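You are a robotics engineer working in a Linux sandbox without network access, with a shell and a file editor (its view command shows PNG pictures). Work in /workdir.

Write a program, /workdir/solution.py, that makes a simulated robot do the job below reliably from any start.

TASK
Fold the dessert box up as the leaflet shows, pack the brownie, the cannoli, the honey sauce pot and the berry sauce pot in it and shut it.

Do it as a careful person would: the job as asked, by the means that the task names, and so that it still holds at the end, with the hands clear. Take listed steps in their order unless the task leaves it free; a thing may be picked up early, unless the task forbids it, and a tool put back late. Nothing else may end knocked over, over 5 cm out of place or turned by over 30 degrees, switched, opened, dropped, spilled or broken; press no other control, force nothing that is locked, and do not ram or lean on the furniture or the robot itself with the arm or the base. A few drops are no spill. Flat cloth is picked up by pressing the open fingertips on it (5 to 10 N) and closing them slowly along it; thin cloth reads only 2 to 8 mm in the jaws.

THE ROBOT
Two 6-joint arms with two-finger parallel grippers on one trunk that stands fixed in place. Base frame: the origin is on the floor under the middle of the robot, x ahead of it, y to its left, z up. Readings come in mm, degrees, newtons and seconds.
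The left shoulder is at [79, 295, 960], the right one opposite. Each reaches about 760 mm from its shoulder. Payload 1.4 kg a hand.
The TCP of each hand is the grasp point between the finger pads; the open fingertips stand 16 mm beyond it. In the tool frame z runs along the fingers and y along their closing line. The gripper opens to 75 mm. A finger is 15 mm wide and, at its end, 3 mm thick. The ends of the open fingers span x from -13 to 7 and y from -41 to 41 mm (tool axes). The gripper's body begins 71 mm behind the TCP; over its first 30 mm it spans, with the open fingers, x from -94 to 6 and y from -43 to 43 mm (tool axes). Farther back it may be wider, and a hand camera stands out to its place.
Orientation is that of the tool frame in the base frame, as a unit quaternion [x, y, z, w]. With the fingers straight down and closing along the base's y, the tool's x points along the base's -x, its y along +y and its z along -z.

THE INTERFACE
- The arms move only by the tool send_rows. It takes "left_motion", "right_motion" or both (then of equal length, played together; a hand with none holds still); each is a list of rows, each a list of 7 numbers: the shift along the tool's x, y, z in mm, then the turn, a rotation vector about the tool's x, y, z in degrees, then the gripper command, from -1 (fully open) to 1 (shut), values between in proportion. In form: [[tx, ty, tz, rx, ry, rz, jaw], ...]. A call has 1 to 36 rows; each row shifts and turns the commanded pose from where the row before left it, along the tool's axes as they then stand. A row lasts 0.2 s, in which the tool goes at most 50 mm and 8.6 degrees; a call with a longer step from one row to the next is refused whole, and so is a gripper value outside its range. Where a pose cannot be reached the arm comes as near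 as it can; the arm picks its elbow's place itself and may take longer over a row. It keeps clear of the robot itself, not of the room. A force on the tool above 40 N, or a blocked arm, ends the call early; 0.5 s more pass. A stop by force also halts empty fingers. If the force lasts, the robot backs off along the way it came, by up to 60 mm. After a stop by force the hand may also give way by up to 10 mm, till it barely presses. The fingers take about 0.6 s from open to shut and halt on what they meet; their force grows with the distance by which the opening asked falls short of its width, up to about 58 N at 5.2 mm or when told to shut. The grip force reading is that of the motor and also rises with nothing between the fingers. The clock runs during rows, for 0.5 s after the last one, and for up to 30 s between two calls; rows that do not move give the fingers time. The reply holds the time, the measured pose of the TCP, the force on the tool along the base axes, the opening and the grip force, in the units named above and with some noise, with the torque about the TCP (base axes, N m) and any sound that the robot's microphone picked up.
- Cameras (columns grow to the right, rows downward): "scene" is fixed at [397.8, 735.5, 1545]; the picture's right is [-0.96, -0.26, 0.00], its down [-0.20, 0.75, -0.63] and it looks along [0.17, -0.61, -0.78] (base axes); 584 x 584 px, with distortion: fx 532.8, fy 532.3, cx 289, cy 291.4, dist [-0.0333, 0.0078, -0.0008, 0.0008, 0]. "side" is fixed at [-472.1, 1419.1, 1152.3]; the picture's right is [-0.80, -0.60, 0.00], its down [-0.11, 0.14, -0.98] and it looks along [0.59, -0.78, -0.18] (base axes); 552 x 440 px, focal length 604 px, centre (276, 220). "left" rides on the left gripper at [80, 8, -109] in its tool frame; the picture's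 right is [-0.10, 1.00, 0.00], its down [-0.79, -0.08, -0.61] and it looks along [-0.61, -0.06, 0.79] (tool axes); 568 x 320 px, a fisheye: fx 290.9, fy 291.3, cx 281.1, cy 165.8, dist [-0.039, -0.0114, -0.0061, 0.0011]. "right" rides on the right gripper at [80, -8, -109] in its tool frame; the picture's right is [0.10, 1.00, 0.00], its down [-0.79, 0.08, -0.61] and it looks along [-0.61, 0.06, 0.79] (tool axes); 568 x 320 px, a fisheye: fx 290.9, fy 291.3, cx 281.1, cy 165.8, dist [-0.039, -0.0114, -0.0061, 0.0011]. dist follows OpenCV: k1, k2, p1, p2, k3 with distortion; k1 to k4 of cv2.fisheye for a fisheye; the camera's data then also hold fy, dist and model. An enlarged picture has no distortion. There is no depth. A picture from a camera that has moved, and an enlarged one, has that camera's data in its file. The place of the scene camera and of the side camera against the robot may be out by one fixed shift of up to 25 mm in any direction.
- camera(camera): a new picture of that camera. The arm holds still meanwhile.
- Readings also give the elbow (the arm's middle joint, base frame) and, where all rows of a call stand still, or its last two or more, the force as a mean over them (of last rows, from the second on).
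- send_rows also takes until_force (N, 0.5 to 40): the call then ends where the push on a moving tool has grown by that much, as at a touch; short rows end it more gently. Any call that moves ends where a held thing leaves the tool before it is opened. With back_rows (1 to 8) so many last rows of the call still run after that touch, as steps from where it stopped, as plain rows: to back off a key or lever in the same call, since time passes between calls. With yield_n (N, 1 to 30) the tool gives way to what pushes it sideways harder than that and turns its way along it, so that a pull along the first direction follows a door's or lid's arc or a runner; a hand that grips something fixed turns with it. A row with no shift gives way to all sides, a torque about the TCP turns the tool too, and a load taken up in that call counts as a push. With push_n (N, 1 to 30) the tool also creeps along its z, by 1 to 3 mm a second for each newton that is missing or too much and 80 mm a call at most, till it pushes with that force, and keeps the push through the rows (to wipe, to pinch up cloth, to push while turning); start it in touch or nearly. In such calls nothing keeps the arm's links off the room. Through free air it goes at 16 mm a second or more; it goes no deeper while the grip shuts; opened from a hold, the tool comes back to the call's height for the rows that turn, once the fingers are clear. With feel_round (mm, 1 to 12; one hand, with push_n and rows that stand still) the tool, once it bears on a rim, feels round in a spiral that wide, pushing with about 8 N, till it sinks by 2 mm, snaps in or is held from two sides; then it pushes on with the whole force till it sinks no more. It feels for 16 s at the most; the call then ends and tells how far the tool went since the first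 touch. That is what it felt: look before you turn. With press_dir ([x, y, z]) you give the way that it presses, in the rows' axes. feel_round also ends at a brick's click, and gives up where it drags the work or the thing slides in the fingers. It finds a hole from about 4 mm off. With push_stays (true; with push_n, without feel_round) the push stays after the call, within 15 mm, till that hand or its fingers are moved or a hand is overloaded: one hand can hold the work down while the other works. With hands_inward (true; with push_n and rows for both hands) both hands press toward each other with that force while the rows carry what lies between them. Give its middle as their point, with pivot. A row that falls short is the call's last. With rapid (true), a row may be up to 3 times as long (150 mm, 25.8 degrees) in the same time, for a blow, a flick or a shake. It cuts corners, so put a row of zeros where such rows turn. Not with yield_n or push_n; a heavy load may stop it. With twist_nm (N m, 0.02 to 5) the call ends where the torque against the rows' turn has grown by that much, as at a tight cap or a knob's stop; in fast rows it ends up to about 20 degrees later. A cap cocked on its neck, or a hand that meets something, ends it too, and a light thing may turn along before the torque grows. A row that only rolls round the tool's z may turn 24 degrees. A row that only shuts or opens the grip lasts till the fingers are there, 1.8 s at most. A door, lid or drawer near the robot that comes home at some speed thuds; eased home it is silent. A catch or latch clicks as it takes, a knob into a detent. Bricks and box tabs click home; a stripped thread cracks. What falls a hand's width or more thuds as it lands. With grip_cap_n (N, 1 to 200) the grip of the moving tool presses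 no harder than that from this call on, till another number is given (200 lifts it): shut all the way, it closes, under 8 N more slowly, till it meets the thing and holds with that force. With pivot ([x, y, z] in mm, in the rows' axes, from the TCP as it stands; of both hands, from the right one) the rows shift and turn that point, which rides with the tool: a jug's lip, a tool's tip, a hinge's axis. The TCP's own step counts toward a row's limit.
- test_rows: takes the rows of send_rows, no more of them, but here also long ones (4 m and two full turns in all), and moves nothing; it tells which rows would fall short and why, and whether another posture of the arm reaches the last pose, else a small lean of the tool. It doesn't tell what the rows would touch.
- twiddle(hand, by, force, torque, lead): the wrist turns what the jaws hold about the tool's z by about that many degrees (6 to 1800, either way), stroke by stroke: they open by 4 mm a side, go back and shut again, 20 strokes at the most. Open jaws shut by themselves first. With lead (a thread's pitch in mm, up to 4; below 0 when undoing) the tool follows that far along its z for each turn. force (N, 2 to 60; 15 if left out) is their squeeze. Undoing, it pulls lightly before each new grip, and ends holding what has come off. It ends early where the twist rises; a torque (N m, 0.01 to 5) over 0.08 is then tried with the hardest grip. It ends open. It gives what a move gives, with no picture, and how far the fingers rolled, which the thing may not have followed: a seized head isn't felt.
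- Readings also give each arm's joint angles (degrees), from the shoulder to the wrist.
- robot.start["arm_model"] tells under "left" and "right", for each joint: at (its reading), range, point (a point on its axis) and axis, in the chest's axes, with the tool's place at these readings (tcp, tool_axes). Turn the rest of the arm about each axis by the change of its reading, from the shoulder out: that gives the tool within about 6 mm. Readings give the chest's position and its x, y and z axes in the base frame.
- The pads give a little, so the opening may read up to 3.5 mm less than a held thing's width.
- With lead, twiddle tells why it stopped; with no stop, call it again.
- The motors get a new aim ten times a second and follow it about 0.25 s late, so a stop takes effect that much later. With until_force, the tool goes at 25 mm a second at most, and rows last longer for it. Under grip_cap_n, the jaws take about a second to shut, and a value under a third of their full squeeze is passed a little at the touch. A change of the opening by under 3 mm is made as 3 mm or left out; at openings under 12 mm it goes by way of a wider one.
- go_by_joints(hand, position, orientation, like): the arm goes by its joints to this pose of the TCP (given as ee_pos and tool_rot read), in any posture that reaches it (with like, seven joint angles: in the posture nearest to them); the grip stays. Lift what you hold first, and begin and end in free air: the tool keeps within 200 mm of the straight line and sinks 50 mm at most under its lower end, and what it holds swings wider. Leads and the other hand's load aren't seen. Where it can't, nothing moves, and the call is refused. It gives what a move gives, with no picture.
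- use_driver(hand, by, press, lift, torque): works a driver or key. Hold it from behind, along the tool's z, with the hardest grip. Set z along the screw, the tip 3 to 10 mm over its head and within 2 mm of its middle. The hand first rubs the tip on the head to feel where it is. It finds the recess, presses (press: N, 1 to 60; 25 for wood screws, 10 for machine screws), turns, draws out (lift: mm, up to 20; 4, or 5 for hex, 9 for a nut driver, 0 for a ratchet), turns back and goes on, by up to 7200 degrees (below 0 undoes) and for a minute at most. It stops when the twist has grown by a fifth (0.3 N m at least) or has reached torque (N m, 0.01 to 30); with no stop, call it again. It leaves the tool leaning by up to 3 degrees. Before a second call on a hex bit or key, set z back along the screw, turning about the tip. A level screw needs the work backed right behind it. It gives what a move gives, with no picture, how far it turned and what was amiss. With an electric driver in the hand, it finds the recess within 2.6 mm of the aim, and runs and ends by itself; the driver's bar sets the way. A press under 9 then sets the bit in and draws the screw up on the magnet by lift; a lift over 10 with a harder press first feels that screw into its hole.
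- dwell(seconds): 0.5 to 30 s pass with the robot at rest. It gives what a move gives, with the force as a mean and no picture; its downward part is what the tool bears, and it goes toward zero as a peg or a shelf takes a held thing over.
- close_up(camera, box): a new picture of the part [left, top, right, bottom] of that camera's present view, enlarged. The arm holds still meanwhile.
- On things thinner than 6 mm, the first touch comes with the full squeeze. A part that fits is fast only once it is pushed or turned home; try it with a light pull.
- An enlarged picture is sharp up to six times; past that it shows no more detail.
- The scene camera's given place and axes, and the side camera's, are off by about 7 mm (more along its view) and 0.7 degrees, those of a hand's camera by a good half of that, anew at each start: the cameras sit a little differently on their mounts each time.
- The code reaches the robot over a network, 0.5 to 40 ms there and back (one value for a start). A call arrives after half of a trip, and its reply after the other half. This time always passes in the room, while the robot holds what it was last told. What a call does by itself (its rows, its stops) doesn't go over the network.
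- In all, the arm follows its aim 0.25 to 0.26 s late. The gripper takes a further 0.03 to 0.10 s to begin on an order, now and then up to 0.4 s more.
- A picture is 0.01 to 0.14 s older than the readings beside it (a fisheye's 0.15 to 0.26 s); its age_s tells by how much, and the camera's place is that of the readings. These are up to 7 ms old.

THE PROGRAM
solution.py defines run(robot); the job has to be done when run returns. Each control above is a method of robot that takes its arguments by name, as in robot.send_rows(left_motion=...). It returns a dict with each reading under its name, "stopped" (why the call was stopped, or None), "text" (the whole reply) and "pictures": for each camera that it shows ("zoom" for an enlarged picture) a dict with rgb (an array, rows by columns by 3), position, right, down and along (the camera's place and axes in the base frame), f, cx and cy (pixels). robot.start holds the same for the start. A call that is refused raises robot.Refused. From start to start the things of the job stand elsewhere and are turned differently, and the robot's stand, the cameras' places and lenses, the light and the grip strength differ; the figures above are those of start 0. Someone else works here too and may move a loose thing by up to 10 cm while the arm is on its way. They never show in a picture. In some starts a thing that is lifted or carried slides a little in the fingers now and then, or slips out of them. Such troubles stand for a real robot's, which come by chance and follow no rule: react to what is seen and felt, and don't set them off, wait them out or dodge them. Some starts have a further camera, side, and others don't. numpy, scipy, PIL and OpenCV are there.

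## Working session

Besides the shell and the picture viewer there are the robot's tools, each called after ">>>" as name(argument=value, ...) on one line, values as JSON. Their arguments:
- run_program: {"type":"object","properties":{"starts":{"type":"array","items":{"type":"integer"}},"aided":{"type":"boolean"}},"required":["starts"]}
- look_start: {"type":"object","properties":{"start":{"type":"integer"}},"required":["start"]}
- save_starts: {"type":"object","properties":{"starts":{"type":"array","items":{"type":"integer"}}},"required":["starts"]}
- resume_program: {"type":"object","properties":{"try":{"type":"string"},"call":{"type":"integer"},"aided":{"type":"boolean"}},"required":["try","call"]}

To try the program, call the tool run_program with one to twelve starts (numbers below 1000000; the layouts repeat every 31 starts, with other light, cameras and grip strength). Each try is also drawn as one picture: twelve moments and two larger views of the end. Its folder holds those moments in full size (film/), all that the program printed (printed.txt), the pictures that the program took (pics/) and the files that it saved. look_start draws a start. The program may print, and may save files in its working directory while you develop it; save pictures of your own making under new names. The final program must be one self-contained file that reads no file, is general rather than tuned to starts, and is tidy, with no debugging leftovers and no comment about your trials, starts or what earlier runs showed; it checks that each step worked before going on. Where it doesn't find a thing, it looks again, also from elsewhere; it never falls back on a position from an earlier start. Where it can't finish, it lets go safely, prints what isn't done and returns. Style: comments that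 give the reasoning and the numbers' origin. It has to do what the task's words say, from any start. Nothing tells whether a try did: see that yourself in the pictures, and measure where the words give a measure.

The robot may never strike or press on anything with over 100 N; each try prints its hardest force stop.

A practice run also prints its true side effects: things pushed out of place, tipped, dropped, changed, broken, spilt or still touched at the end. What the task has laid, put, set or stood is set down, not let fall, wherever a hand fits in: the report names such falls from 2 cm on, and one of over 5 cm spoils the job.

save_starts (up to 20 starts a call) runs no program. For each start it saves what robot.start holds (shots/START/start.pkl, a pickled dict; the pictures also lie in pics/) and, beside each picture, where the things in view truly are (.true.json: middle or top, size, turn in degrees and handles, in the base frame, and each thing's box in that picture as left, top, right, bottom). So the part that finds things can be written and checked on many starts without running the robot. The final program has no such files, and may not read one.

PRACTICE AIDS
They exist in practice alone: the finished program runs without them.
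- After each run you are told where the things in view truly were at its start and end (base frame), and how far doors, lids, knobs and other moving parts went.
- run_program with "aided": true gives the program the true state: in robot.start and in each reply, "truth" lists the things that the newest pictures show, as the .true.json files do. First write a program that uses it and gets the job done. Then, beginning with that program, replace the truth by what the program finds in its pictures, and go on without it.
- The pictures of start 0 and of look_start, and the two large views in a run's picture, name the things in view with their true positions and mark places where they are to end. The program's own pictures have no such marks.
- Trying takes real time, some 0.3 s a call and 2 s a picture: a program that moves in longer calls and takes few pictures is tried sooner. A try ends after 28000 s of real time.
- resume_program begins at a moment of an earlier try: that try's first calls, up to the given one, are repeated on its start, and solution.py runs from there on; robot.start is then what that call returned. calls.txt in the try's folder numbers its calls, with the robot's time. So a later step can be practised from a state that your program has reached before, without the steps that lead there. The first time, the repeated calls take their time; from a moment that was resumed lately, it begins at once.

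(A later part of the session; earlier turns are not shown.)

```bash
cd /workdir; ls; ls dev; wc dev/c*.py; cat dev/c0_core.py
```

```text
__pycache__
dev
mk.sh
pics
runs
shots
solution.py
start0
base.py
c0_core.py
c1_box.py
c2_flat.py
c3_plan.py
c4_paths.py
c5_see.py
c6_job.py
ck
ck_old
dbg.py
ds.py
edit.py
env.py
fake.py
kin.py
lay.py
lf.py
lg.py
lock
my.sh
old
rect.py
replay.py
  465  3153 21842 dev/c0_core.py
  106   736  5211 dev/c1_box.py
  149  1113  8006 dev/c2_flat.py
  206  1316  9619 dev/c3_plan.py
  278  2715 16625 dev/c4_paths.py
  113   752  6165 dev/c5_see.py
  576  3498 29966 dev/c6_job.py
 1893 13283 97434 total
"""Fold the dessert box, pack it and shut it.

Lengths are in mm, angles in degrees and forces in N. The arms are soft and their readings some
degrees off, so they are first calibrated against the flat blank, and forces are made by aiming
beyond the goal. The box is too light to stay put: one hand holds it while the other folds, and
it is slid to wherever both reach best. After each fold, a model of the box is fitted to the
pictures, and a fold that has not taken is made again.
"""
import re
from collections import namedtuple
from functools import partial
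from itertools import product

import cv2
import numpy as np
from scipy.ndimage import map_coordinates
from scipy.optimize import least_squares
from scipy.sparse.csgraph import dijkstra
from scipy.spatial.distance import cdist

X, Y, Z = np.eye(3)
SIDES = {'left': 1, 'right': -1}
TABLE = 740.0      # height of the table top; the hands are calibrated against what lies on it
CARD = 2.8         # thickness of the board


class Failed(Exception):
    """A step could not be brought to its end."""


# ---------------------------------------------------------------- geometry

def unit(v):
    v = np.asarray(v, float)
    return v / np.linalg.norm(v)


def cross(a, b):
    a, b = np.asarray(a, float), np.asarray(b, float)
    return a[..., [1, 2, 0]] * b[..., [2, 0, 1]] - a[..., [2, 0, 1]] * b[..., [1, 2, 0]]


def turn(w):
    """Rotation matrix of a rotation vector in degrees."""
    return cv2.Rodrigues(np.radians(np.asarray(w, float)))[0]


def rot(axis, deg):
    return turn(unit(axis) * deg)


def rotvec(R):
    """Rotation vector in degrees of a rotation matrix."""
    v = np.array([R[2, 1] - R[1, 2], R[0, 2] - R[2, 0], R[1, 0] - R[0, 1]]) / 2
    s, c = np.sqrt(v @ v), (np.trace(R) - 1) / 2
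    if s < 1e-6:
        return np.degrees(v if c > 0 else cv2.Rodrigues(R)[0].ravel())
    return np.degrees(v * np.arctan2(s, c) / s)


def from_quat(q):
    x, y, z, w = unit(q)
    return np.array([[1 - 2 * (y * y + z * z), 2 * (x * y - z * w), 2 * (x * z + y * w)],
                     [2 * (x * y + z * w), 1 - 2 * (x * x + z * z), 2 * (y * z - x * w)],
                     [2 * (x * z - y * w), 2 * (y * z + x * w), 1 - 2 * (x * x + y * y)]])


def axes(z, x):
    """Tool orientation with the fingers along z and their straight edge towards x."""
    z, x = unit(z), np.asarray(x, float)
    x = unit(x - z * (x @ z))
    return np.column_stack([x, cross(z, x), z])


def sin(deg):
    return np.sin(np.radians(deg))


def cos(deg):
    return np.cos(np.radians(deg))


def azimuth(v):
    return np.degrees(np.arctan2(v[1], v[0]))


DOWN = axes(-Z, -X)


def leaning(towards, tilt, roll=0):
    """Tool orientation whose fingers point down and by `tilt` to this azimuth; unrolled, the
    camera is on the side that the fingers point away from."""
    return rot(Z, towards) @ rot(Y, -tilt) @ rot(Z, roll) @ DOWN


def astride(out, tilt, side, along=0):
    """Tool orientation whose jaws close in the upright plane through `out`. The fingers point
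    down, by `tilt` against `out` and by `along` out of that plane; `side` is that of the camera."""
    axis = cross(Z, out)
    return rot(axis, tilt) @ rot(out, along) @ axes(-Z, side * axis)


# ---------------------------------------------------------------- arms

JOINTS = [0, 1, 3, 4, 5, 6]     # the readings list seven joints, of which the third is fixed
TIP = 16.0                      # the fingertips stand this far beyond the TCP
# A joint rests short of its aim by friction / stiffness (degrees); the aim leads it by as much.
SLACK = np.array([0.3, 1.6, 0.95, 1.2, 0.95, 1.0])
# Stiffness of the joints (N m / rad), from how far they give under a known push.
STIFF = np.array([80, 80, 80, 10, 10, 10.0])
MOST_LEAD = 135, 17.5   # mm, degrees; from 150 and 20 on, the robot takes the arm for blocked
NO_FORCE = np.zeros(6)
FLEX = 0.1      # the links give by this share more, which the motors' readings do not show
# Unknown errors of an arm and their likely size: six joint zeros (degrees), shift (mm) and turn
# of the whole arm against the table, shift and turn of the camera on its mount.
ERRORS = np.array([2, 2, 2, 3, 3, 3, 15, 15, 10, .7, .7, 2, 3, 3, 3, .4, .4, .4])
MIDDLE = np.array([400, 100, TABLE])    # the point that this turn is about


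class Arm:
    """Kinematics of one arm. Poses are those of the point midway between the fingertips."""

    def __init__(self, name, start):
        self.name, self.side = name, SIDES[name]
        model = start['arm_model'][name]
        chest, origin = np.array(start['chest axes']).T, np.array(start['chest position'])
        self.at = np.array(model['at'])[JOINTS]
        self.limits = np.array(model['range'])[JOINTS]
        self.points = np.array(model['point'])[JOINTS] @ chest.T + origin
        self.axes = np.array([unit(chest @ a) for a in np.array(model['axis'])[JOINTS]])
        tool = chest @ np.array(model['tool_axes']).T
        self.R0 = axes(tool[:, 2], tool[:, 0])
        self.p0 = chest @ model['tcp'] + origin + TIP * self.R0[:, 2]
        self.errors = np.zeros(len(ERRORS))
        self.read(start)
        camera, (p, R) = View(start['pictures'][name]), self.reading
        self.mount = R.T @ (camera.p - p), R.T @ camera.R
        self.aim = self.reading         # the commanded pose, which the rows shift and turn
        self.goal = self.q.copy()       # where the joints are meant to be
        self.way = np.zeros(6)          # the way each joint last went
        self.trim = np.zeros(6)         # what the readings have shown to be missing in the aim
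        self.force = np.zeros(6)
        self.gap = self.width
        self.lost = False               # whether the robot has changed the commanded pose
        self.load = np.zeros((0, 4))    # balls that fill what the hand carries

    def read(self, reply):
        R = from_quat(reply[self.name + '_tool_rot'])
        self.reading = np.array(reply[self.name + '_ee_pos']) + TIP * R[:, 2], R
        self.q = np.array(reply[self.name + '_joint angles'], float)[JOINTS]
        self.width = reply[self.name + '_grip_width']
        self.felt = np.array(reply[self.name + '_force'])

    def chain(self, q):
        """Pose as the robot reckons it, with each joint's place and axis."""
        R, t = np.eye(3), np.zeros(3)
        P, A = np.zeros((6, 3)), np.zeros((6, 3))
        for i in range(6):
            P[i], A[i] = R @ self.points[i] + t, R @ self.axes[i]
            R = R @ turn(self.axes[i] * (q[i] - self.at[i]))
            t = P[i] - R @ self.points[i]
        return R @ self.p0 + t, R @ self.R0, P, A

    def true(self, q, errors=None):
        """The same with the calibrated errors put in."""
        e = self.errors if errors is None else errors
        p, R, P, A = self.chain(q + e[:6])
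        W = turn(e[9:12])
        shift = MIDDLE + e[6:9] - W @ MIDDLE
        return W @ p + shift, W @ R, P @ W.T + shift, A @ W.T

    def pose(self):
        return self.true(self.q - FLEX * self.lead(self.q, self.force))[:2]

    def missing(self):
        """The further force that would bring the fingertips from where they are to their goal."""
        p, _, P, A = self.true(self.goal)
        J = cross(A, p - P).T
        return np.linalg.solve(J / (1000 * STIFF) @ J.T + 0.3 * np.eye(3), p - self.pose()[0])

    def solve(self, p, R, q, errors=None):
        """Joint readings that put the fingertips at (p, R), or None if out of range."""
        q = np.array(q, float)
        for _ in range(25):
            p0, R0, P, A = self.true(q, errors)
            miss = np.r_[p - p0, 200 * np.radians(rotvec(R @ R0.T))]
            if np.abs(miss).max() < 0.05:
                return q
            J = np.vstack([cross(A, p0 - P).T, 200 * A.T])
            step = np.degrees(np.linalg.solve(J.T @ J + 25 * np.eye(6), J.T @ miss))
            q = np.clip(q + step * min(1, 25 / np.abs(step).max()), *self.limits.T)
        return None

    def room(self, q):
        """Degrees left to the nearest joint limit; the stretched elbow counts as one."""
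        return min((q - self.limits[:, 0]).min(), (self.limits[:, 1] - q).min(), q[2] - 22)

    def lead(self, q, force):
        """How far the aim must lie beyond the joints for the fingertips to exert this force (N) and
        moment (N mm)."""
        p, _, P, A = self.true(q)
        return np.degrees((cross(A, p - P) @ force[:3] + A @ force[3:]) / 1000 / STIFF)

    def trace(self, path, speed):
        """Joint goals, one for each row, through the poses (p, R[, gap[, force]]) of a path."""
        q, gap, force = self.goal, self.gap, self.force
        p, R = self.true(q)[:2]
        steps = []
        for pose in path:
            p1, R1 = np.asarray(pose[0], float), pose[1]
            gap1 = gap if len(pose) < 3 or pose[2] is None else pose[2]
            force1 = np.r_[pose[3] if len(pose) > 3 else [], np.zeros(6)][:6]
            w = rotvec(R1 @ R.T)
            n = int(np.ceil(max(np.linalg.norm(p1 - p) / (0.2 * speed), np.linalg.norm(w) / min(7, speed / 12),
                                np.linalg.norm((force1 - force)[:3]) / 5, 1e-6)))
            for t in np.arange(1, n + 1) / n:
                q = self.solve(p + t * (p1 - p), turn(t * w) @ R, q)
                if q is None:
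                    raise Failed('the %s arm does not reach %s' % (self.name, np.round(p1)))
                steps.append((q, gap1, force + t * (force1 - force)))
            p, R, gap, force = p1, R1, gap1, force1
        return self.eased(steps)

    def eased(self, steps):
        """A joint that is stopped short coasts on through its friction; so a long last step comes in three."""
        (q0, _, force0), (q, gap, force) = ([(self.goal, None, self.force)] + steps)[-2:]
        shares = (0.55, 0.85, 1) if np.abs(q - q0)[:3].max() > 1.2 else (1,)
        return steps[:-1] + [(q0 + t * (q - q0), gap, force0 + t * (force - force0)) for t in shares]

    def rows(self, steps):
        """Rows that lead the joints to these goals against their friction."""
        rows = []
        for q, gap, force in steps:
            change = q - self.goal
            way = np.where(np.abs(change) > 0.08, np.sign(change), self.way)
            self.trim[way != self.way] = 0
            self.goal, self.way, self.gap, self.force = q, way, gap, force
            lead, (p, R) = (1 + FLEX) * self.lead(q, force), self.chain(q)[:2]
            for share in np.arange(1, 0, -0.03):
                aim = q + way * SLACK + self.trim + share * lead
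                p1, R1 = self.chain(np.clip(aim, self.limits[:, 0] + 2, self.limits[:, 1] - 2))[:2]
                if np.linalg.norm(p1 - p) < MOST_LEAD[0] and np.linalg.norm(rotvec(R1 @ R.T)) < MOST_LEAD[1]:
                    break
            p, R = self.aim
            shift, w = (p1 - TIP * R1[:, 2]) - (p - TIP * R[:, 2]), rotvec(R.T @ R1)
            n = int(np.ceil(max(np.linalg.norm(shift) / 49, np.linalg.norm(w) / 8.5, 1e-6)))
            for i in range(n):
                rows.append([float(v) for v in (*(R @ turn(w * i / n)).T @ shift / n, *w / n,
                                                np.clip(1 - gap / 37.5, -1, 1))])
            self.aim = p1, R1
        return rows


class Rig:
    """The robot: moves the arms along paths and takes pictures."""

    def __init__(self, robot):
        self.robot = robot
        self.left, self.right = Arm('left', robot.start), Arm('right', robot.start)
        self.arms = (self.left, self.right)
        self.reply = robot.start
        self.clicks = 0

    def other(self, arm):
        return self.right if arm is self.left else self.left

    def send(self, steps, **options):
        """Play steps (joint goals, gap, force) for the arms given."""
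        count = max(map(len, steps.values()))
        steps = {arm: s + s[-1:] * (count - len(s)) for arm, s in steps.items()}
        done = resumed = 0
        while done < count:
            rows, index = {arm: [] for arm in steps}, []
            while done + len(set(index)) < count and len(index) < 32:
                i = done + len(set(index))
                new = {arm: arm.rows([s[i]]) for arm, s in steps.items()}
                most = max(map(len, new.values()))
                for arm, r in new.items():
                    rows[arm] += r + [[0.0] * 6 + r[-1][6:]] * (most - len(r))
                index += [i] * most
            before = {arm: arm.reading for arm in self.arms}
            self.reply = self.robot.send_rows(**{a.name + '_motion': r for a, r in rows.items()}, **options)
            text, stopped = self.reply['text'], self.reply['stopped']
            self.clicks += text.count('click')
            for arm in self.arms:
                arm.read(self.reply)
            done = index[-1] + 1
            short = [arm for arm in rows if arm.name + ' hand out of reach' in text]
            if not stopped and not short:
                continue
            meant = {arm: (arm.goal, arm.gap, arm.force) for arm in self.arms}
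            for arm in self.arms if stopped else short:     # the measured pose has become the commanded one
                arm.aim, arm.goal, arm.lost = arm.reading if arm in rows else before[arm], arm.q.copy(), True
                arm.way, arm.trim, arm.force = np.zeros(6), np.zeros(6), np.zeros(6)
            row = re.search(r'row (\d+).*left the tool', stopped or '')
            if not row or resumed > 3 or any(len(arm.load) for arm in rows):
                raise Failed(stopped or 'out of reach')
            # Card that slides out of the jaws is no fault. Go on from that row; the stop has let
            # both hands go slack, so build their forces up anew.
            done = min(index[min(int(row[1]), len(index)) - 1], count - 1)
            steps = {**{arm: [m] * count for arm, m in meant.items() if m[2].any()}, **steps}
            n = int(max(np.linalg.norm(s[done][2][:3]) for s in steps.values()) / 4) + 1
            steps = {arm: [(*s[done][:2], s[done][2] * (i + 1) / n) for i in range(n)] + s[done + 1:]
                     for arm, s in steps.items()}
            count, done, resumed = n + count - done - 1, 0, resumed + 1

    def regain(self, arm):
        """Command the pose that the hand has, so that the commanded pose is known again."""
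        reply, name = self.reply, arm.name
        try:
            self.reply = self.robot.go_by_joints(hand=name, position=reply[name + '_ee_pos'],
                                                 orientation=reply[name + '_tool_rot'],
                                                 like=reply[name + '_joint angles'])
        except self.robot.Refused:
            return
        arm.aim, arm.goal, arm.way, arm.lost = arm.reading, arm.q.copy(), np.zeros(6), False
        arm.read(self.reply)

    def move(self, paths, speed=200, wait=0, **options):
        """Play a path for each of the arms given; wait adds rows at rest."""
        steps = {arm: arm.trace(path, speed) for arm, path in paths.items()}
        self.send({arm: s + s[-1:] * wait for arm, s in steps.items()}, **options)

    def dwell(self, seconds):
        self.reply = self.robot.dwell(seconds=seconds)
        for arm in self.arms:
            arm.read(self.reply)

    def push(self, arm, paths, speed=100, most=26):
        """Play paths against a spring: each makes up for the force that the last one lacked."""
        extra = np.zeros(6)
        for path in paths:
            path = [(p, R, gap, force + extra) for p, R, gap, force in path]
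            path = [(p, R, gap, force * min(1, most / (np.linalg.norm(force[:3]) + 1e-6))) for p, R, gap, force in path]
            self.move({arm: path}, speed)
            extra[:3] += 0.7 * arm.missing()

    def swing(self, arm, goals, gap=None, wait=0):
        """Go through these joint readings in straight lines in joint space."""
        line = [arm.goal]
        for q in goals:
            n = 1
            while True:     # as few rows as keep each within the robot's limits
                leg = [line[-1] + (q - line[-1]) * t for t in np.arange(n + 1) / n]
                poses = [arm.chain(v)[:2] for v in leg]
                worst = max(max(np.linalg.norm(b[0] - a[0]) / 45, np.linalg.norm(rotvec(b[1] @ a[1].T)) / 8)
                            for a, b in zip(poses, poses[1:]))
                if worst <= 1:
                    break
                n = max(n + 1, int(n * worst))
            line += leg[1:]
        steps = arm.eased([(v, arm.gap if gap is None else gap, NO_FORCE) for v in line[1:]])
        self.send({arm: steps + steps[-1:] * wait})

    def settle(self, arm, within=2):
        """Work the joints that rest off their goal closer to it. Only for a hand in free air."""
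        for _ in range(3):
            if np.linalg.norm(arm.true(arm.goal)[0] - arm.pose()[0]) < within:
                return
            miss = arm.goal - arm.q
            way = np.where(np.abs(miss) > 0.15, np.sign(miss), arm.way)
            arm.trim = np.clip(np.where(way == arm.way, arm.trim + 0.8 * miss, 0), -1.5, 1.5)
            arm.way = way
            self.send({arm: [(arm.goal, arm.gap, arm.force)]})

    def let_go(self, arm, gap, back=70):
        """Open the jaws, creeping back meanwhile so that they come off the card, and draw away."""
        p, R = arm.true(arm.goal)[:2]
        for far in (back, 0.7 * back, 0.4 * back, 4):       # as far as the arm can
            try:
                steps = arm.trace([(p - d * R[:, 2], R, gap) for d in (1, 2, 3, 4, far)], 150)
            except Failed:
                continue
            return self.send({arm: steps})
        raise Failed('the %s hand cannot draw back' % arm.name)

    def look(self, arm):
        """A picture from this hand's camera, with what is needed to place it."""
        return hand_view(arm, self.robot.camera(camera=arm.name)['pictures'][arm.name])


# ---------------------------------------------------------------- cameras

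class View:
    """A picture with the place of its camera; the columns of R are right, down and along."""

    def __init__(self, picture):
        self.rgb = picture['rgb']
        self.p = np.array(picture['position'], float)
        self.R = np.column_stack([picture[k] for k in ('right', 'down', 'along')]).astype(float)
        self.f = np.array([picture['f'], picture.get('fy', picture['f'])])
        self.centre = np.array([picture['cx'], picture['cy']])
        self.dist = picture.get('dist')
        self.fisheye = picture.get('model') == 'fisheye'
        self.smooth = cv2.GaussianBlur(self.rgb.astype(np.float32), (0, 0), 0.7)

    def project(self, points, place=None):
        p, R = place or (self.p, self.R)
        x, y, z = np.moveaxis((points - p) @ R, -1, 0)
        k = self.dist
        if self.fisheye:
            r = np.hypot(x, y) + 1e-9
            t = np.arctan2(r, z)
            t2 = np.minimum(t, 1.3) ** 2
            s = t * (1 + t2 * (k[0] + t2 * (k[1] + t2 * (k[2] + t2 * k[3])))) / r
            a, b = x * s, y * s
        else:
            z = np.maximum(z, 1e-3)
            a, b = x / z, y / z
            if k is not None:
                r2 = np.minimum(a * a + b * b, 1.5)
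                g = 1 + r2 * (k[0] + r2 * (k[1] + r2 * k[4]))
                a, b = (a * g + 2 * k[2] * a * b + k[3] * (r2 + 2 * a * a),
                        b * g + k[2] * (r2 + 2 * b * b) + 2 * k[3] * a * b)
        return np.stack([a, b], -1) * self.f + self.centre

    def inside(self, pixels, margin=3):
        size = np.array(self.rgb.shape[1::-1])
        return ((pixels > margin) & (pixels < size - 1 - margin)).all(-1)

    def colours(self, pixels):
        return np.stack([map_coordinates(self.smooth[..., k], [pixels[..., 1], pixels[..., 0]], order=1)
                         for k in range(3)], -1)


def hand_view(arm, picture):
    view = View(picture)
    R = view.R @ arm.mount[1].T      # the camera's given place tells where the hand was read to be
    view.arm, view.q = arm, arm.solve(view.p - R @ arm.mount[0], R, arm.q, np.zeros(len(ERRORS)))
    if view.q is None:
        view.q = arm.q.copy()
    view.p, view.R = camera_place(view, arm.errors)
    return view


def camera_place(view, errors):
    p, R = view.arm.true(view.q, errors)[:2]
    return p + R @ (view.arm.mount[0] + errors[12:15]), R @ turn(errors[15:18]) @ view.arm.mount[1]


# ---------------------------------------------------------------- clearance

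def hand_balls(gap, side):
    """Balls (x, y, z, radius) that fill the hand, from the fingertips, in tool axes."""
    balls = []
    for s in (-1, 1):
        y = gap / 2
        balls += [(x, s * (y + dy), z, r) for x, dy, z, r in (
            (4, 2, -2, 2.5), (-3, 2, -2, 2.5), (3, 3, -14, 4), (-14, 3, -14, 4), (1, 5, -30, 6), (-13, 5, -30, 6),
            (-27, 5, -30, 6), (-1, 9, -47, 8), (-21, 9, -47, 8), (-41, 9, -47, 8),
            (-5, 14, -67, 12), (-31, 14, -67, 12), (-57, 14, -69, 12), (-84, 14, -74, 10))]
        balls += [(x, s * 30, -93, 15) for x in (-8, -44, -80)]
    balls += [(-8, 0, -93, 15), (-88, 0, -103, 20), (-44, 0, -120, 31), (-44, 0, -155, 31),
              (10, 4 * side, -148, 7), (35, 5 * side, -146, 7), (60, 6 * side, -143, 7), (90, 8 * side, -138, 21)]
    return np.array(balls, float)


def arm_balls(arm, q, gap):
    """Centres and radii of balls that fill the hand, the wrist and the forearm."""
    p, R, P, A = arm.true(q)
    hand = np.vstack([hand_balls(gap, arm.side), arm.load])
    wrist = P[4] + A[4] * ((P[5] - P[4]) @ A[4])     # where the last two axes meet
    link = [(wrist, 33), (wrist + 0.9 * (P[4] - wrist), 33), (P[3] + 12 * A[3], 35), (P[3] - 12 * A[3], 35)]
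    link += [(P[3] + t * (P[2] - P[3]), 32) for t in (0.25, 0.5, 0.75)] + [(P[2], 50)]
    return (np.vstack([hand[:, :3] @ R.T + p, [c for c, _ in link]]), np.r_[hand[:, 3], [r for _, r in link]])
```

```bash
cd /workdir; cat dev/c1_box.py dev/c4_paths.py
```

```text
# ---------------------------------------------------------------- the box

# Box frame: origin on the table under the middle of the floor, x towards the lid, y to the left.
# All measures of the blank are taken from enlarged pictures of it.

def mirrored(half):
    return half + [(x, -y) for x, y in half[::-1]]


# Each panel: its parent, a point of its crease, the way it lies from there, its outline when flat.
PANELS = {'floor': (None, None, None, mirrored([(-64, 103), (64, 103)])),
          'front': ('floor', (-64, 0), -X, mirrored([(-129.5, 100), (-64, 100)])),
          'back': ('floor', (64, 0), X, mirrored([(64, 100), (128, 100)])),
          'lid': ('back', (128, 0), X, mirrored([(128, 92.5), (254, 92.5)])),
          'flap': ('lid', (254, 0), X, mirrored([(254, 88), (292, 88), (314.8, 65.3)]))}
for name, s in SIDES.items():
    ear = [(68, 100), (70.3, 160.8), (112.4, 160.8), (126.5, 135.6), (127.7, 100)]
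    for key, parent, crease, outline in (
            ('front ear', 'front', 100, [(-x, y) for x, y in ear]), ('back ear', 'back', 100, ear),
            ('outer', 'floor', 103, [(-66, 103), (-66, 168), (66, 168), (66, 103)]),
            ('top', name + ' outer', 168, [(-62, 168), (-62, 175), (62, 175), (62, 168)]),
            ('inner', name + ' top', 175, [(-61.4, 175), (-59.4, 239.4), (59.4, 239.4), (61.4, 175)]),
            ('wing', 'lid', 92, [(133, 92), (139.6, 111.9), (151.5, 125.7), (185.1, 148), (226.7, 148), (249, 92)])):
        PANELS[name + ' ' + key] = parent, (0, s * crease), s * Y, [(x, s * y) for x, y in outline]


def edge_points(line, step):
    """Evenly spread points along a line of corners, and the direction to the left of it at each."""
    points, normals = [], []
    for a, b in zip(np.array(line[:-1], float), np.array(line[1:], float)):
        n, t = max(1, int(np.linalg.norm(b - a) / step)), unit(b - a)
        points += [(*a + (b - a) * (i + 0.5) / n, CARD / 2) for i in range(n)]
        normals += [(-t[1], t[0], 0)] * n
    return np.array(points), np.array(normals)


EDGES = {name: edge_points(outline + outline[:1], 10) for name, (*_, outline) in PANELS.items()}


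class Box:
    """The box: its place on the table and the angle of each crease (0 flat, 90 folded)."""

    def __init__(self, place, angles=None):
        self.place = np.array(place, float)     # x, y, yaw
        self.p, self.R = np.array([*place[:2], TABLE]), rot(Z, place[2])
        self.angles = dict(angles or dict.fromkeys(PANELS, 0.0))
        self.frames = {'floor': (self.R, self.p)}

    def __call__(self, points):
        return np.asarray(points, float) @ self.R.T + self.p

    def local(self, points):
        return (np.asarray(points, float) - self.p) @ self.R

    def at(self, place):
        return Box(place, self.angles)

    def folded(self, angles):
        return Box(self.place, {**self.angles, **angles})

    def frame(self, name):
        """Turn and shift that take a point of the flat blank to its place on this panel."""
        if name not in self.frames:
            parent, crease, outward, _ = PANELS[name]
            R, t = self.frame(parent)
            crease, fold = np.array([*crease, CARD / 2]), rot(cross(outward, Z), self.angles[name])
            self.frames[name] = R @ fold, t + R @ (crease - fold @ crease)
        return self.frames[name]

    def outline(self):
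        """The corners of all panels and points between them."""
        return np.vstack([self.on(name, EDGES[name][0]) for name in PANELS])

    def on(self, name, point):
        R, t = self.frame(name)
        return np.asarray(point, float) @ R.T + t

    def pose(self, point, R, gap, finger=None, force=(0, 0, 0), jaw=None):
        """A step of a path, from the box frame: the point is that of the fingertip that lies
        towards `finger` (else the middle), which presses with `force`."""
        point, force = np.asarray(point, float), np.asarray(force, float)
        offset = np.zeros(3) if finger is None else R[:, 1] * np.sign(R[:, 1] @ finger) * gap / 2
        return (self(point - offset), self.R @ R, gap if jaw is None else jaw,
                np.r_[self.R @ force, self.R @ cross(offset, force)])

    def tip(self, arm, finger=None):
        """Where that fingertip is read to be, in the box frame."""
        p, R = arm.pose()
        side = 0 if finger is None else np.sign(R[:, 1] @ self.R @ finger)
        return self.local(p + side * R[:, 1] * arm.width / 2)

    def distance(self, points, names):
        """Distance of each point from the nearest of these panels."""
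        best = np.full(len(points), np.inf)
        for name in names:
            R, t = self.frame(name)
            flat, a = (points - t) @ R, np.array(PANELS[name][3], float)
            edge, to = np.roll(a, -1, 0) - a, flat[:, None, :2] - a
            along = np.clip((to * edge).sum(2) / (edge * edge).sum(1), 0, 1)
            beside = np.linalg.norm(to - along[..., None] * edge, axis=2).min(1)
            side = edge[:, 0] * to[..., 1] - edge[:, 1] * to[..., 0]
            beside[(side >= 0).all(1) | (side <= 0).all(1)] = 0
            best = np.minimum(best, np.hypot(beside, flat[:, 2] - CARD / 2) - CARD / 2)
        return best


# ---------------------------------------------------------------- the paths of the fingers

# A crease yields from about 14 degrees on, at 0.1 (ears) to 0.3 N m (walls, lid). Held for 5 s or
# more, it springs back to about 0.55 of the angle, so a right angle takes bending to 160.
# Most paths come in parts, between which the readings are looked at. Points and forces are in
# the box frame; an option is a choice of posture that does not change what the card feels.

class Grip:
    """A pinch on the front wall, or on the finished right wall, by which the box is held and slid."""

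    def __init__(self, arm, wall, side, along, at, height=30):
        self.arm, self.wall, self.side, self.along, self.at, self.height = arm, wall, side, along, at, height

    def pose(self, box, angle=90, press=0, lift=0):
        """With the front wall at `angle`; `lift` raises this wall, tipping the box on its far edge."""
        force = -press * Z
        if self.wall == 'front':
            W = rot(Y, angle - 90)
            R = W @ rot(X, self.along) @ astride(-X, 0, self.side)
            p = np.array([-64, self.at, CARD / 2]) + W @ (self.height * Z)
            return box.pose(p + [128 - np.sqrt(128 ** 2 - lift ** 2), 0, lift], R, 0, None, force)
        # The moment moves the centre of pressure 60 mm in, or the left side would stand free.
        W, foot = rot(X, lift / 8), np.array([0, -104, 0])
        p = foot + W @ (np.array([self.at, -100, self.height]) - foot)
        R = W @ rot(Y, -self.along) @ astride(-Y, 0, -1)
        return box(p), box.R @ R, 0, np.r_[box.R @ force, box.R @ (-60 * press * X)]

    def approach(self, box):
        """Above the wall, astride it, and shut. A wall that leans out is taken more upright than it
        stands, so that the lower finger scoops it up."""
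        angle = box.angles['front'] if self.wall == 'front' else 90
        shut = self.pose(box, min(90, angle + 24))
        p = self.pose(box, min(90, angle + 8))[0] if angle < 70 else self.pose(box, min(90, angle))[0]
        around = p, shut[1], 50 if angle < 70 else 38, NO_FORCE
        return [drawn_back(around, 65), around, shut]

    def locate(self, box):
        """The box where the hand says that it is."""
        p, R = self.arm.pose()
        normal = box.R[:, 0 if self.wall == 'front' else 1]
        felt = R[:, 1] * np.sign(R[:, 1] @ normal)
        yaw = box.place[2] + (azimuth(felt) - azimuth(normal) + 180) % 360 - 180
        if self.wall == 'front':
            box = box.folded({'front': 90 - np.degrees(np.arcsin(felt[2]))})
        shift = p - self.pose(box.at((0, 0, yaw)), box.angles['front'])[0]
        return box.at((*shift[:2], yaw))


def grips(arm, wall):
    """Pinches that lean the hand away from the other one; the front wall's middle has a notch."""
    if wall == 'right':
        return [(abs(a - 35) / 10 + abs(x + 20) / 20, Grip(arm, wall, -1, a, x, 33))
                for a in (25, 35, 45) for x in (-15, -25, -35)]
    return [(abs(a - 25) / 10 + abs(y - 35) / 10, Grip(arm, wall, k, -arm.side * a, arm.side * y, 33))
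            for k in (1, -1) for a in (0, 15, 25, 35, -15) for y in (35, 50, 65)]


def stroke(box, out, option, thumb, angle, gap, press=0, jaw=None):
    """One finger, the thumb, stands by a crease, and the other beyond the flat panel's edge. As the
    hand rolls about the thumb by `angle`, that finger takes the edge up with it."""
    return box.pose(thumb, astride(out, -angle, *option), gap, -out, -press * Z, jaw)


def stroke_path(box, out, thumb, top, option):
    at = partial(stroke, box, out, option)
    return [at(thumb + 45 * Z, -3, 75), at(thumb, -3, 75, 20), at(thumb, top, 60, 20)]


def swing_parts(box, option):
    """Pinch the raised tuck flap and swing it up and over: lid and back wall follow as one plate."""
    def at(plate, flap, force=0, gap=0, shift=0):
        p = np.array([64 + shift, 40, CARD / 2]) + rot(-Y, plate) @ (189.5 * X) + rot(-Y, flap) @ (22 * X)
        return box.pose(p, astride(X, 90 - flap, *option), gap, None, rot(-Y, plate) @ (force * Z))
    now = box.angles['back']
    around = at(now, np.interp(now, [0, 20, 95], [90, 100, 148]), gap=66, shift=8)
    up = [at(a, np.interp(a, [0, 20, 95], [90, 100, 148]), 1.6) for a in (10, 20, 35, 50, 65, 80, 95) if a > now]
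    return [[drawn_back(around, 60)], [around], [at(now, np.interp(now, [0, 20, 95], [90, 100, 148]))], up,
            [at(80, 140, 1), at(65, 128), at(52, 116)]]


def over_parts(box, option):
    """The leading finger of the open hand pushes that plate upright by its top, then slides down to
    the back wall and bends it over. The wall trails the finger's goal or leads it by the play of the joints."""
    side, along, tilt = option
    R, hinge, now = rot(X, along) @ astride(X, tilt, side), np.array([64, 40, CARD / 2]), box.angles['back']

    def at(angle, radius, force=0, out=0, up=0):
        return box.pose(hinge + rot(-Y, angle) @ [radius, 0, -4 - out] + up * Z, R, 75, -X, rot(-Y, angle) @ (force * Z))

    def top(angle, force=0, out=0, up=-34):
        return box.pose(hinge + rot(-Y, angle) @ (190 * X) + [9 + out, 0, up], R, 75, -X, -force * X)
    start = min(now, 88)
    return [[top(start, 0, 27, 70)], [top(start, 0, 27), top(start, 1)],
            [top(a, 1.5) for a in (60, 75, 90) if a > start] + [at(100, 145, 1.5), at(106, 100, 2)],
            [at(114, 56, 3)], [at(130, 54, 5)], [at(143, 54, 7)], [at(157, 54, 9)], [at(157, 54, 9)],
            [at(135, 54, 4), at(110, 54, 1), at(95, 54, 0, 15), at(90, 60, 0, 35, 70)]]


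def hold_path(box, option):
    """Press the card on the table with the shut fingers; partly along them, as the wrist is weak across them."""
    point, towards, tilt, roll = option
    point, R = np.array([*point, CARD]), leaning(towards, tilt, roll)
    return [box.pose(point + 45 * Z, R, 0), box.pose(point, R, 0, None, 18 * unit(0.4 * R[:, 2] - 0.6 * Z))]


def ear_parts(box, arm, wall, option):
    """The shut fingers push an ear in, to 160 degrees: it comes to rest at 95 and creeps on to 82."""
    side, end, ear = arm.side, 1 if wall == 'back' else -1, '%s %s ear' % (arm.name, wall)
    first, last, tilt, roll, last_roll = option

    def at(angle, force, out=0):
        bent, t = box.folded({ear: angle, wall: min(box.angles[wall], 90)} if angle > 0 else {ear: angle}), np.clip(angle / 150, 0, 1)
        p = box.local(bent.on(ear, [end * 88, side * (134 if angle > 30 else 141), -5 - out]))
        R = leaning(side * (first + t * (last - first)), tilt, side * (roll + t * (last_roll - roll)))
        return box.pose(p, R, 0, None, box.R.T @ bent.frame(ear)[0] @ (force * Z))
    now, most = min(box.angles[ear], 0), 160 if wall == 'back' else 152     # in front, the fingers' shanks lead their tips
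    return [[drawn_back(at(now, 0, 20), 55)], [at(now, 0, 20)], [at(now, 0), at(0, 0.5), at(25, 1)], [at(50, 1.2), at(75, 1.2)],
            [at(95, 1.2), at(115, 1.2)], [at(135, 1.5), at(most, 1.8)], [at(most, 1.8)],
            [at(130, 1), at(100, 0), at(75, 0), at(65, 0, 25)]]


def sweep_parts(box, arm, option):
    """The shut fingers go under the side flap, lift it by its end and bend it over the ears. They
    follow the curve that the three creases take by themselves, or the flap would slide off them."""
    out, side = arm.side * Y, arm.side

    def at(z, y):
        return box.pose([-15, side * y, z], astride(out, 50, *option), 0)

    def on(outer, inner, tilt, radius=57, force=2.0):
        """On the inner wall; both angles are from the table."""
        W, V = rot(cross(out, Z), outer), rot(cross(out, Z), inner)
        p = np.array([-15, side * 103, CARD / 2]) + W @ (65 * out) + V @ (radius * out - 4 * Z)
        return box.pose(p, astride(out, tilt, *option), 0, None, V @ (force * Z))
    return [[at(30, 275)], [at(13, 262), at(11, 226)], [on(12, 17, 50, force=1)], [on(30, 36, 50, force=1.3)],
            [on(52, 58, 50, force=1), on(72, 83, 50, force=1.5)], [on(90, 112, 50), on(90, 135, 48, 54)],
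            [on(90, 165, 42, 52, 2.5)], [on(90, 197, 36, 50, 3)],
            [on(88, 160, 42, 52, 1), on(70, 125, 46, 54, 0), at(125, 160), at(150, 200)]]


def roll_parts(box, arm, option):
    """The leading finger of the open hand rolls the inner wall over the ears and down, while the
    trailing one keeps the outer wall upright; then the jaws shut on the double wall."""
    out, side, (along, first_along, x) = arm.side * Y, arm.side, option
    outer, top, inner = (box.angles[arm.name + ' ' + part] for part in ('outer', 'top', 'inner'))

    def on(outer, inner, tilt, gap=75, force=0.0, off=0, up=0):
        W, V = rot(cross(out, Z), outer), rot(cross(out, Z), inner)
        p = np.array([x, side * 103, CARD / 2 + up]) + W @ (65 * out) + V @ (52 * out - (6 + off) * Z)
        R = rot(Y, -np.interp(tilt, [0, 40], [along, first_along])) @ astride(out, tilt, side)
        return box.pose(p, R, gap, -out, V @ (force * Z))

    def at(z, tilt, gap, inward, down, t=1.0, jaw=None):
        """By the trailing finger. The hand lies flatter as it sinks, to bring its palm over the fold."""
        R = rot(Y, -along - t * (42 - along)) @ astride(out, tilt, side)
        return box.pose([x + t * (36 - x), side * 105, z], R, gap, out, [0, -side * inward, -down], jaw)
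    now = outer + top + inner
    return [[on(outer, now, 40, off=22, up=30)], [on(outer, now, 40, off=12)],
            [on(max(68, outer), min(now + 28, 150), 40, force=1.5), on(86, 160, 38, force=2)], [on(90, 184, 24, 70, 2.5)],
            [at(55, 3, 58, 6, 2, 0), at(48, 0, 56, 6, 5, 0.2), at(42, -2, 52, 6, 6, 0.4), at(33, -3, 46, 6, 5, 0.7),
             at(22, -4, 38, 5, 3), at(16, -4, 32, 4, 1)],
            [at(15, -4, 20, 2, -1), at(15, -1, 9, 1, -3, jaw=0)]]


def palm(box, arm, y, force, tilt, gap, up=0):
    """With the fingers astride the double wall at y, the edge of the hand's body presses on its top."""
    R = rot(Y, -48) @ astride(arm.side * Y, tilt, arm.side)
    edge, force = R @ [6, 0, -87], force * unit(0.45 * R[:, 2] - 0.55 * Z)
    tips = np.array([40, arm.side * y - 0.5 * edge[1], 69 + up - edge[2]])
    return box(tips), box.R @ R, gap, np.r_[box.R @ force, box.R @ cross(edge, force)]


def lean_parts(box, option):
    """The shut fingers push the lid back to 32 degrees; it rests at about 18."""
    def at(lid, force=0.0, off=0):
        p = box.local(box.folded({'lid': lid, 'back': 90}).on('lid', [128 + 70, 66, CARD + 3 + off]))
        return box.pose(p, leaning(*option), 0, None, rot(-Y, lid) @ (force * X))
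    return [[drawn_back(at(0, 0, 25), 50)], [at(0, 0, 15)], [at(0), at(-16, 3.5)], [at(-30, 4)], [at(-32, 4)],
            [at(-18, 1), at(-8, 0, 15), drawn_back(at(0, 0, 25), 50)]]


def wing_parts(box, arm, option):
    """The far finger brings a wing round to the front, and the jaws pinch it flat on the lid: it
    comes to rest at about 102. The lid gives forward by 12 degrees on the way, and is held
    forward in the pinch, which takes out its backward lean."""
    side, name, (tilt, aside) = arm.side, arm.name + ' wing', option

    def at(wing, lid, gap, force=0.0, off=0, depth=42, height=58, turned=0.0, back=91, jaw=None):
        bent = box.folded({name: wing, 'lid': lid, 'back': back})
        p = box.local(bent.on(name, [128 + height, side * (92 + depth), -off]))
        R = rot(Z, -side * turned * aside) @ rot(X, -side * tilt) @ astride(-X, 0, -side)
        return box.pose(p, R, gap, -X, force * (box.R.T @ bent.frame(name)[0] @ Z), jaw)
    now, lid = min(box.angles[name], 0), box.angles['lid']
    rest, held = 0.75 * lid, np.clip(-lid, 0, 12)
    behind = at(now, lid, 50, off=32, turned=1, back=box.angles['back'] - 3)
    return [[drawn_back(behind, 60)], [behind], [at(now, lid, 50, 1, 8, turned=1), at(20, rest + 11, 50, 2.2, 6, turned=1)],
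            [at(45, rest + 13, 50, 3.5, 4, turned=1)], [at(70, rest + 8, 54, 4.5, 3, turned=0.5), at(95, rest, 54, 5, 2)],
            [at(115, rest - 2, 44, 5, 1, 38, 55), at(135, rest - 2, 32, 3, 0, 33, 52)],
            [at(155, rest, 20, 1, 0, 27, 48), at(178, rest, 6, 0, 0, 24, 46, jaw=0)],
            [at(178, held, 6, -0.4 * held, 0, 24, 46, jaw=0)],
            [at(150, 0, 45, 0, 0, 27, 46), at(120, 0, 65, 0, 0, 30, 46), at(100, 0, 70, 0, 8, 34, 46),
             at(95, 0, 70, 0, 55, 34, 46)]]


def on_flap(box, lid, flap, depth, off):
    """A point before the tuck flap's outer face, `depth` from its crease, in the box frame."""
    return box.local(box.folded({'lid': lid, 'flap': flap, 'back': 90}).on('flap', [254 + depth, 0, -off]))


def lower_parts(box, towards):
    """A fingertip at the root of the tuck flap brings the lid down to 68 degrees; it rests at 38.
    It pushes mostly towards the lid's hinge, which keeps it from sliding and the box in place."""
    def at(lid, flap, off=0, inward=0.0, onward=0.0):
        return box.pose(on_flap(box, lid, flap, 15, 4 + off), leaning(towards, 40), 0, None,
                        rot(-Y, lid + 8) @ [-onward, 0, -inward])
    lid, flap = box.angles['lid'], box.angles['flap']
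    way = [(14, 74, 0, 4, 1.5), (26, 74, 0, 4, 2), (38, 74, 0, 4, 2), (50, 72, 0, 3.5, 2), (60, 72, 0, 3, 2), (68, 72, 0, 3, 2)]
    return [[at(lid, flap, 40)], [at(lid, flap, 14)],
            [at(lid, flap), at(lid + 3, 70, 0, 3, 0.5)] + [at(*v) for v in way if v[0] > lid + 3],
            [at(60, 68, 0, 2, 1), at(48, 68, 0, 1, 0.5), at(42, 68, 8), at(35, 68, 30)]]


def back_stop(box, option, off=0, force=0.0, up=0):
    """The shut fingers stand behind the back wall, touching it at its middle."""
    R, balls = leaning(*option), hand_balls(0, -1)
    centres = np.array([65.4, 0, 42]) + balls[:, :3] @ R.T
    behind_wall = (centres[:, 2] - balls[:, 3] / 2 < 66) & (centres[:, 1] > -104)
    depth = np.where(behind_wall, 65.4 + balls[:, 3] - centres[:, 0], -99)
    first = depth.argmax()
    return box.pose([65.4 + depth[first] + off, -centres[first, 1] - 5, 42 + up], R, 0, None, -force * X)


def shut_parts(box, option):
    """The near pad folds the tuck flap under to 115 degrees, leads it in behind the front wall,
    and the far fingertip presses the lid home."""
    def hand(tilt):
        return rot(-Y, tilt) @ rot(X, option[1]) @ astride(-X, 0, option[0])

    def at(lid, flap, inward=0.0, onward=0.0, off=0, tilt=30):
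        return box.pose(on_flap(box, lid, flap, 40, off), hand(tilt), 55, -X, rot(-Y, lid + 17) @ [-onward, 0, -inward])

    def top(lid, force, up=0, tilt=12):
        return box.pose(np.array([64, 0, 65.4 + up]) + rot(-Y, lid) @ [3, 0, 75], hand(tilt), 75, X, -force * Z)
    lid, flap = box.angles['lid'], box.angles['flap']
    return [[at(lid, flap, off=55)], [at(lid, flap, off=16)], [at(lid, flap), at(lid, 80, 2.5)], [at(lid + 2, 98, 5)],
            [at(lid + 4, 115, 8)], [at(lid + 6, 115, 8, 0.5)], [at(56, 115, 8, 1)], [at(63, 115, 8, 1.5)],
            [at(69, 112, 7.5, 2, tilt=27)], [top(70, 3, tilt=17), top(72, 3)], [top(82, 6), top(90, 14)],
            [top(90, 0), top(90, 0, 60)]]


# ---------------------------------------------------------------- the things to pack

# Length, width and height, the squeeze (soft food dents from 7 N), and the place in the box. The
# two rows keep clear of where the wings and the tuck flap come down.
Ware = namedtuple('Ware', 'length width height squeeze slot')
WARES = {'brownie': Ware(50, 46, 20, 4, (30, 36)), 'cannoli': Ware(86, 27, 22, 4, (32, -36)),
         'honey sauce pot': Ware(44, 44, 21, 6, (-29, 35)), 'berry sauce pot': Ware(44, 44, 21, 6, (-29, -35))}


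def clasp(foot, heading, tilt, lean, gap):
    """The fingers on both sides of a thing, their tips 5 to 8 mm above what it stands on. They
    are tilted towards `heading`, across which they close, and lean to the left of it."""
    R = rot(Z, heading) @ rot(X, lean) @ leaning(0, tilt)
    return foot + (11.5 if lean else 13) * Z + 6.5 * R[:, 2], R, gap, NO_FORCE


def pack_path(box, name, tilt, gap):
    """In over the front wall and down to the thing's place. The hand's body is 100 mm deep, so it
    is tilted to stay off the lid. The cannoli comes down midway between the brownie and the wall."""
    x, y = WARES[name].slot
    if name == 'cannoli':
        way = [(0, y - 5, 74), (22, y - 5, 34), (x, y - 5, 9), (x, y, 0)]
        return [clasp(box(np.add(p, CARD * Z)), box.place[2] + 90, tilt, -20, gap) for p in way]
    way = ([(-5, 74, 36), (20, 34, 36), (x, 9, 36), (x, 0, 36)] if x > 0 else
           [(x + 4, 74, 26), (x + 2, 40, 21), (x, 9, 17), (x, 0, 17)])
    return [clasp(box([x, y, CARD + z]), box.place[2], tilt, 0, gap) for x, z, tilt in way]
```

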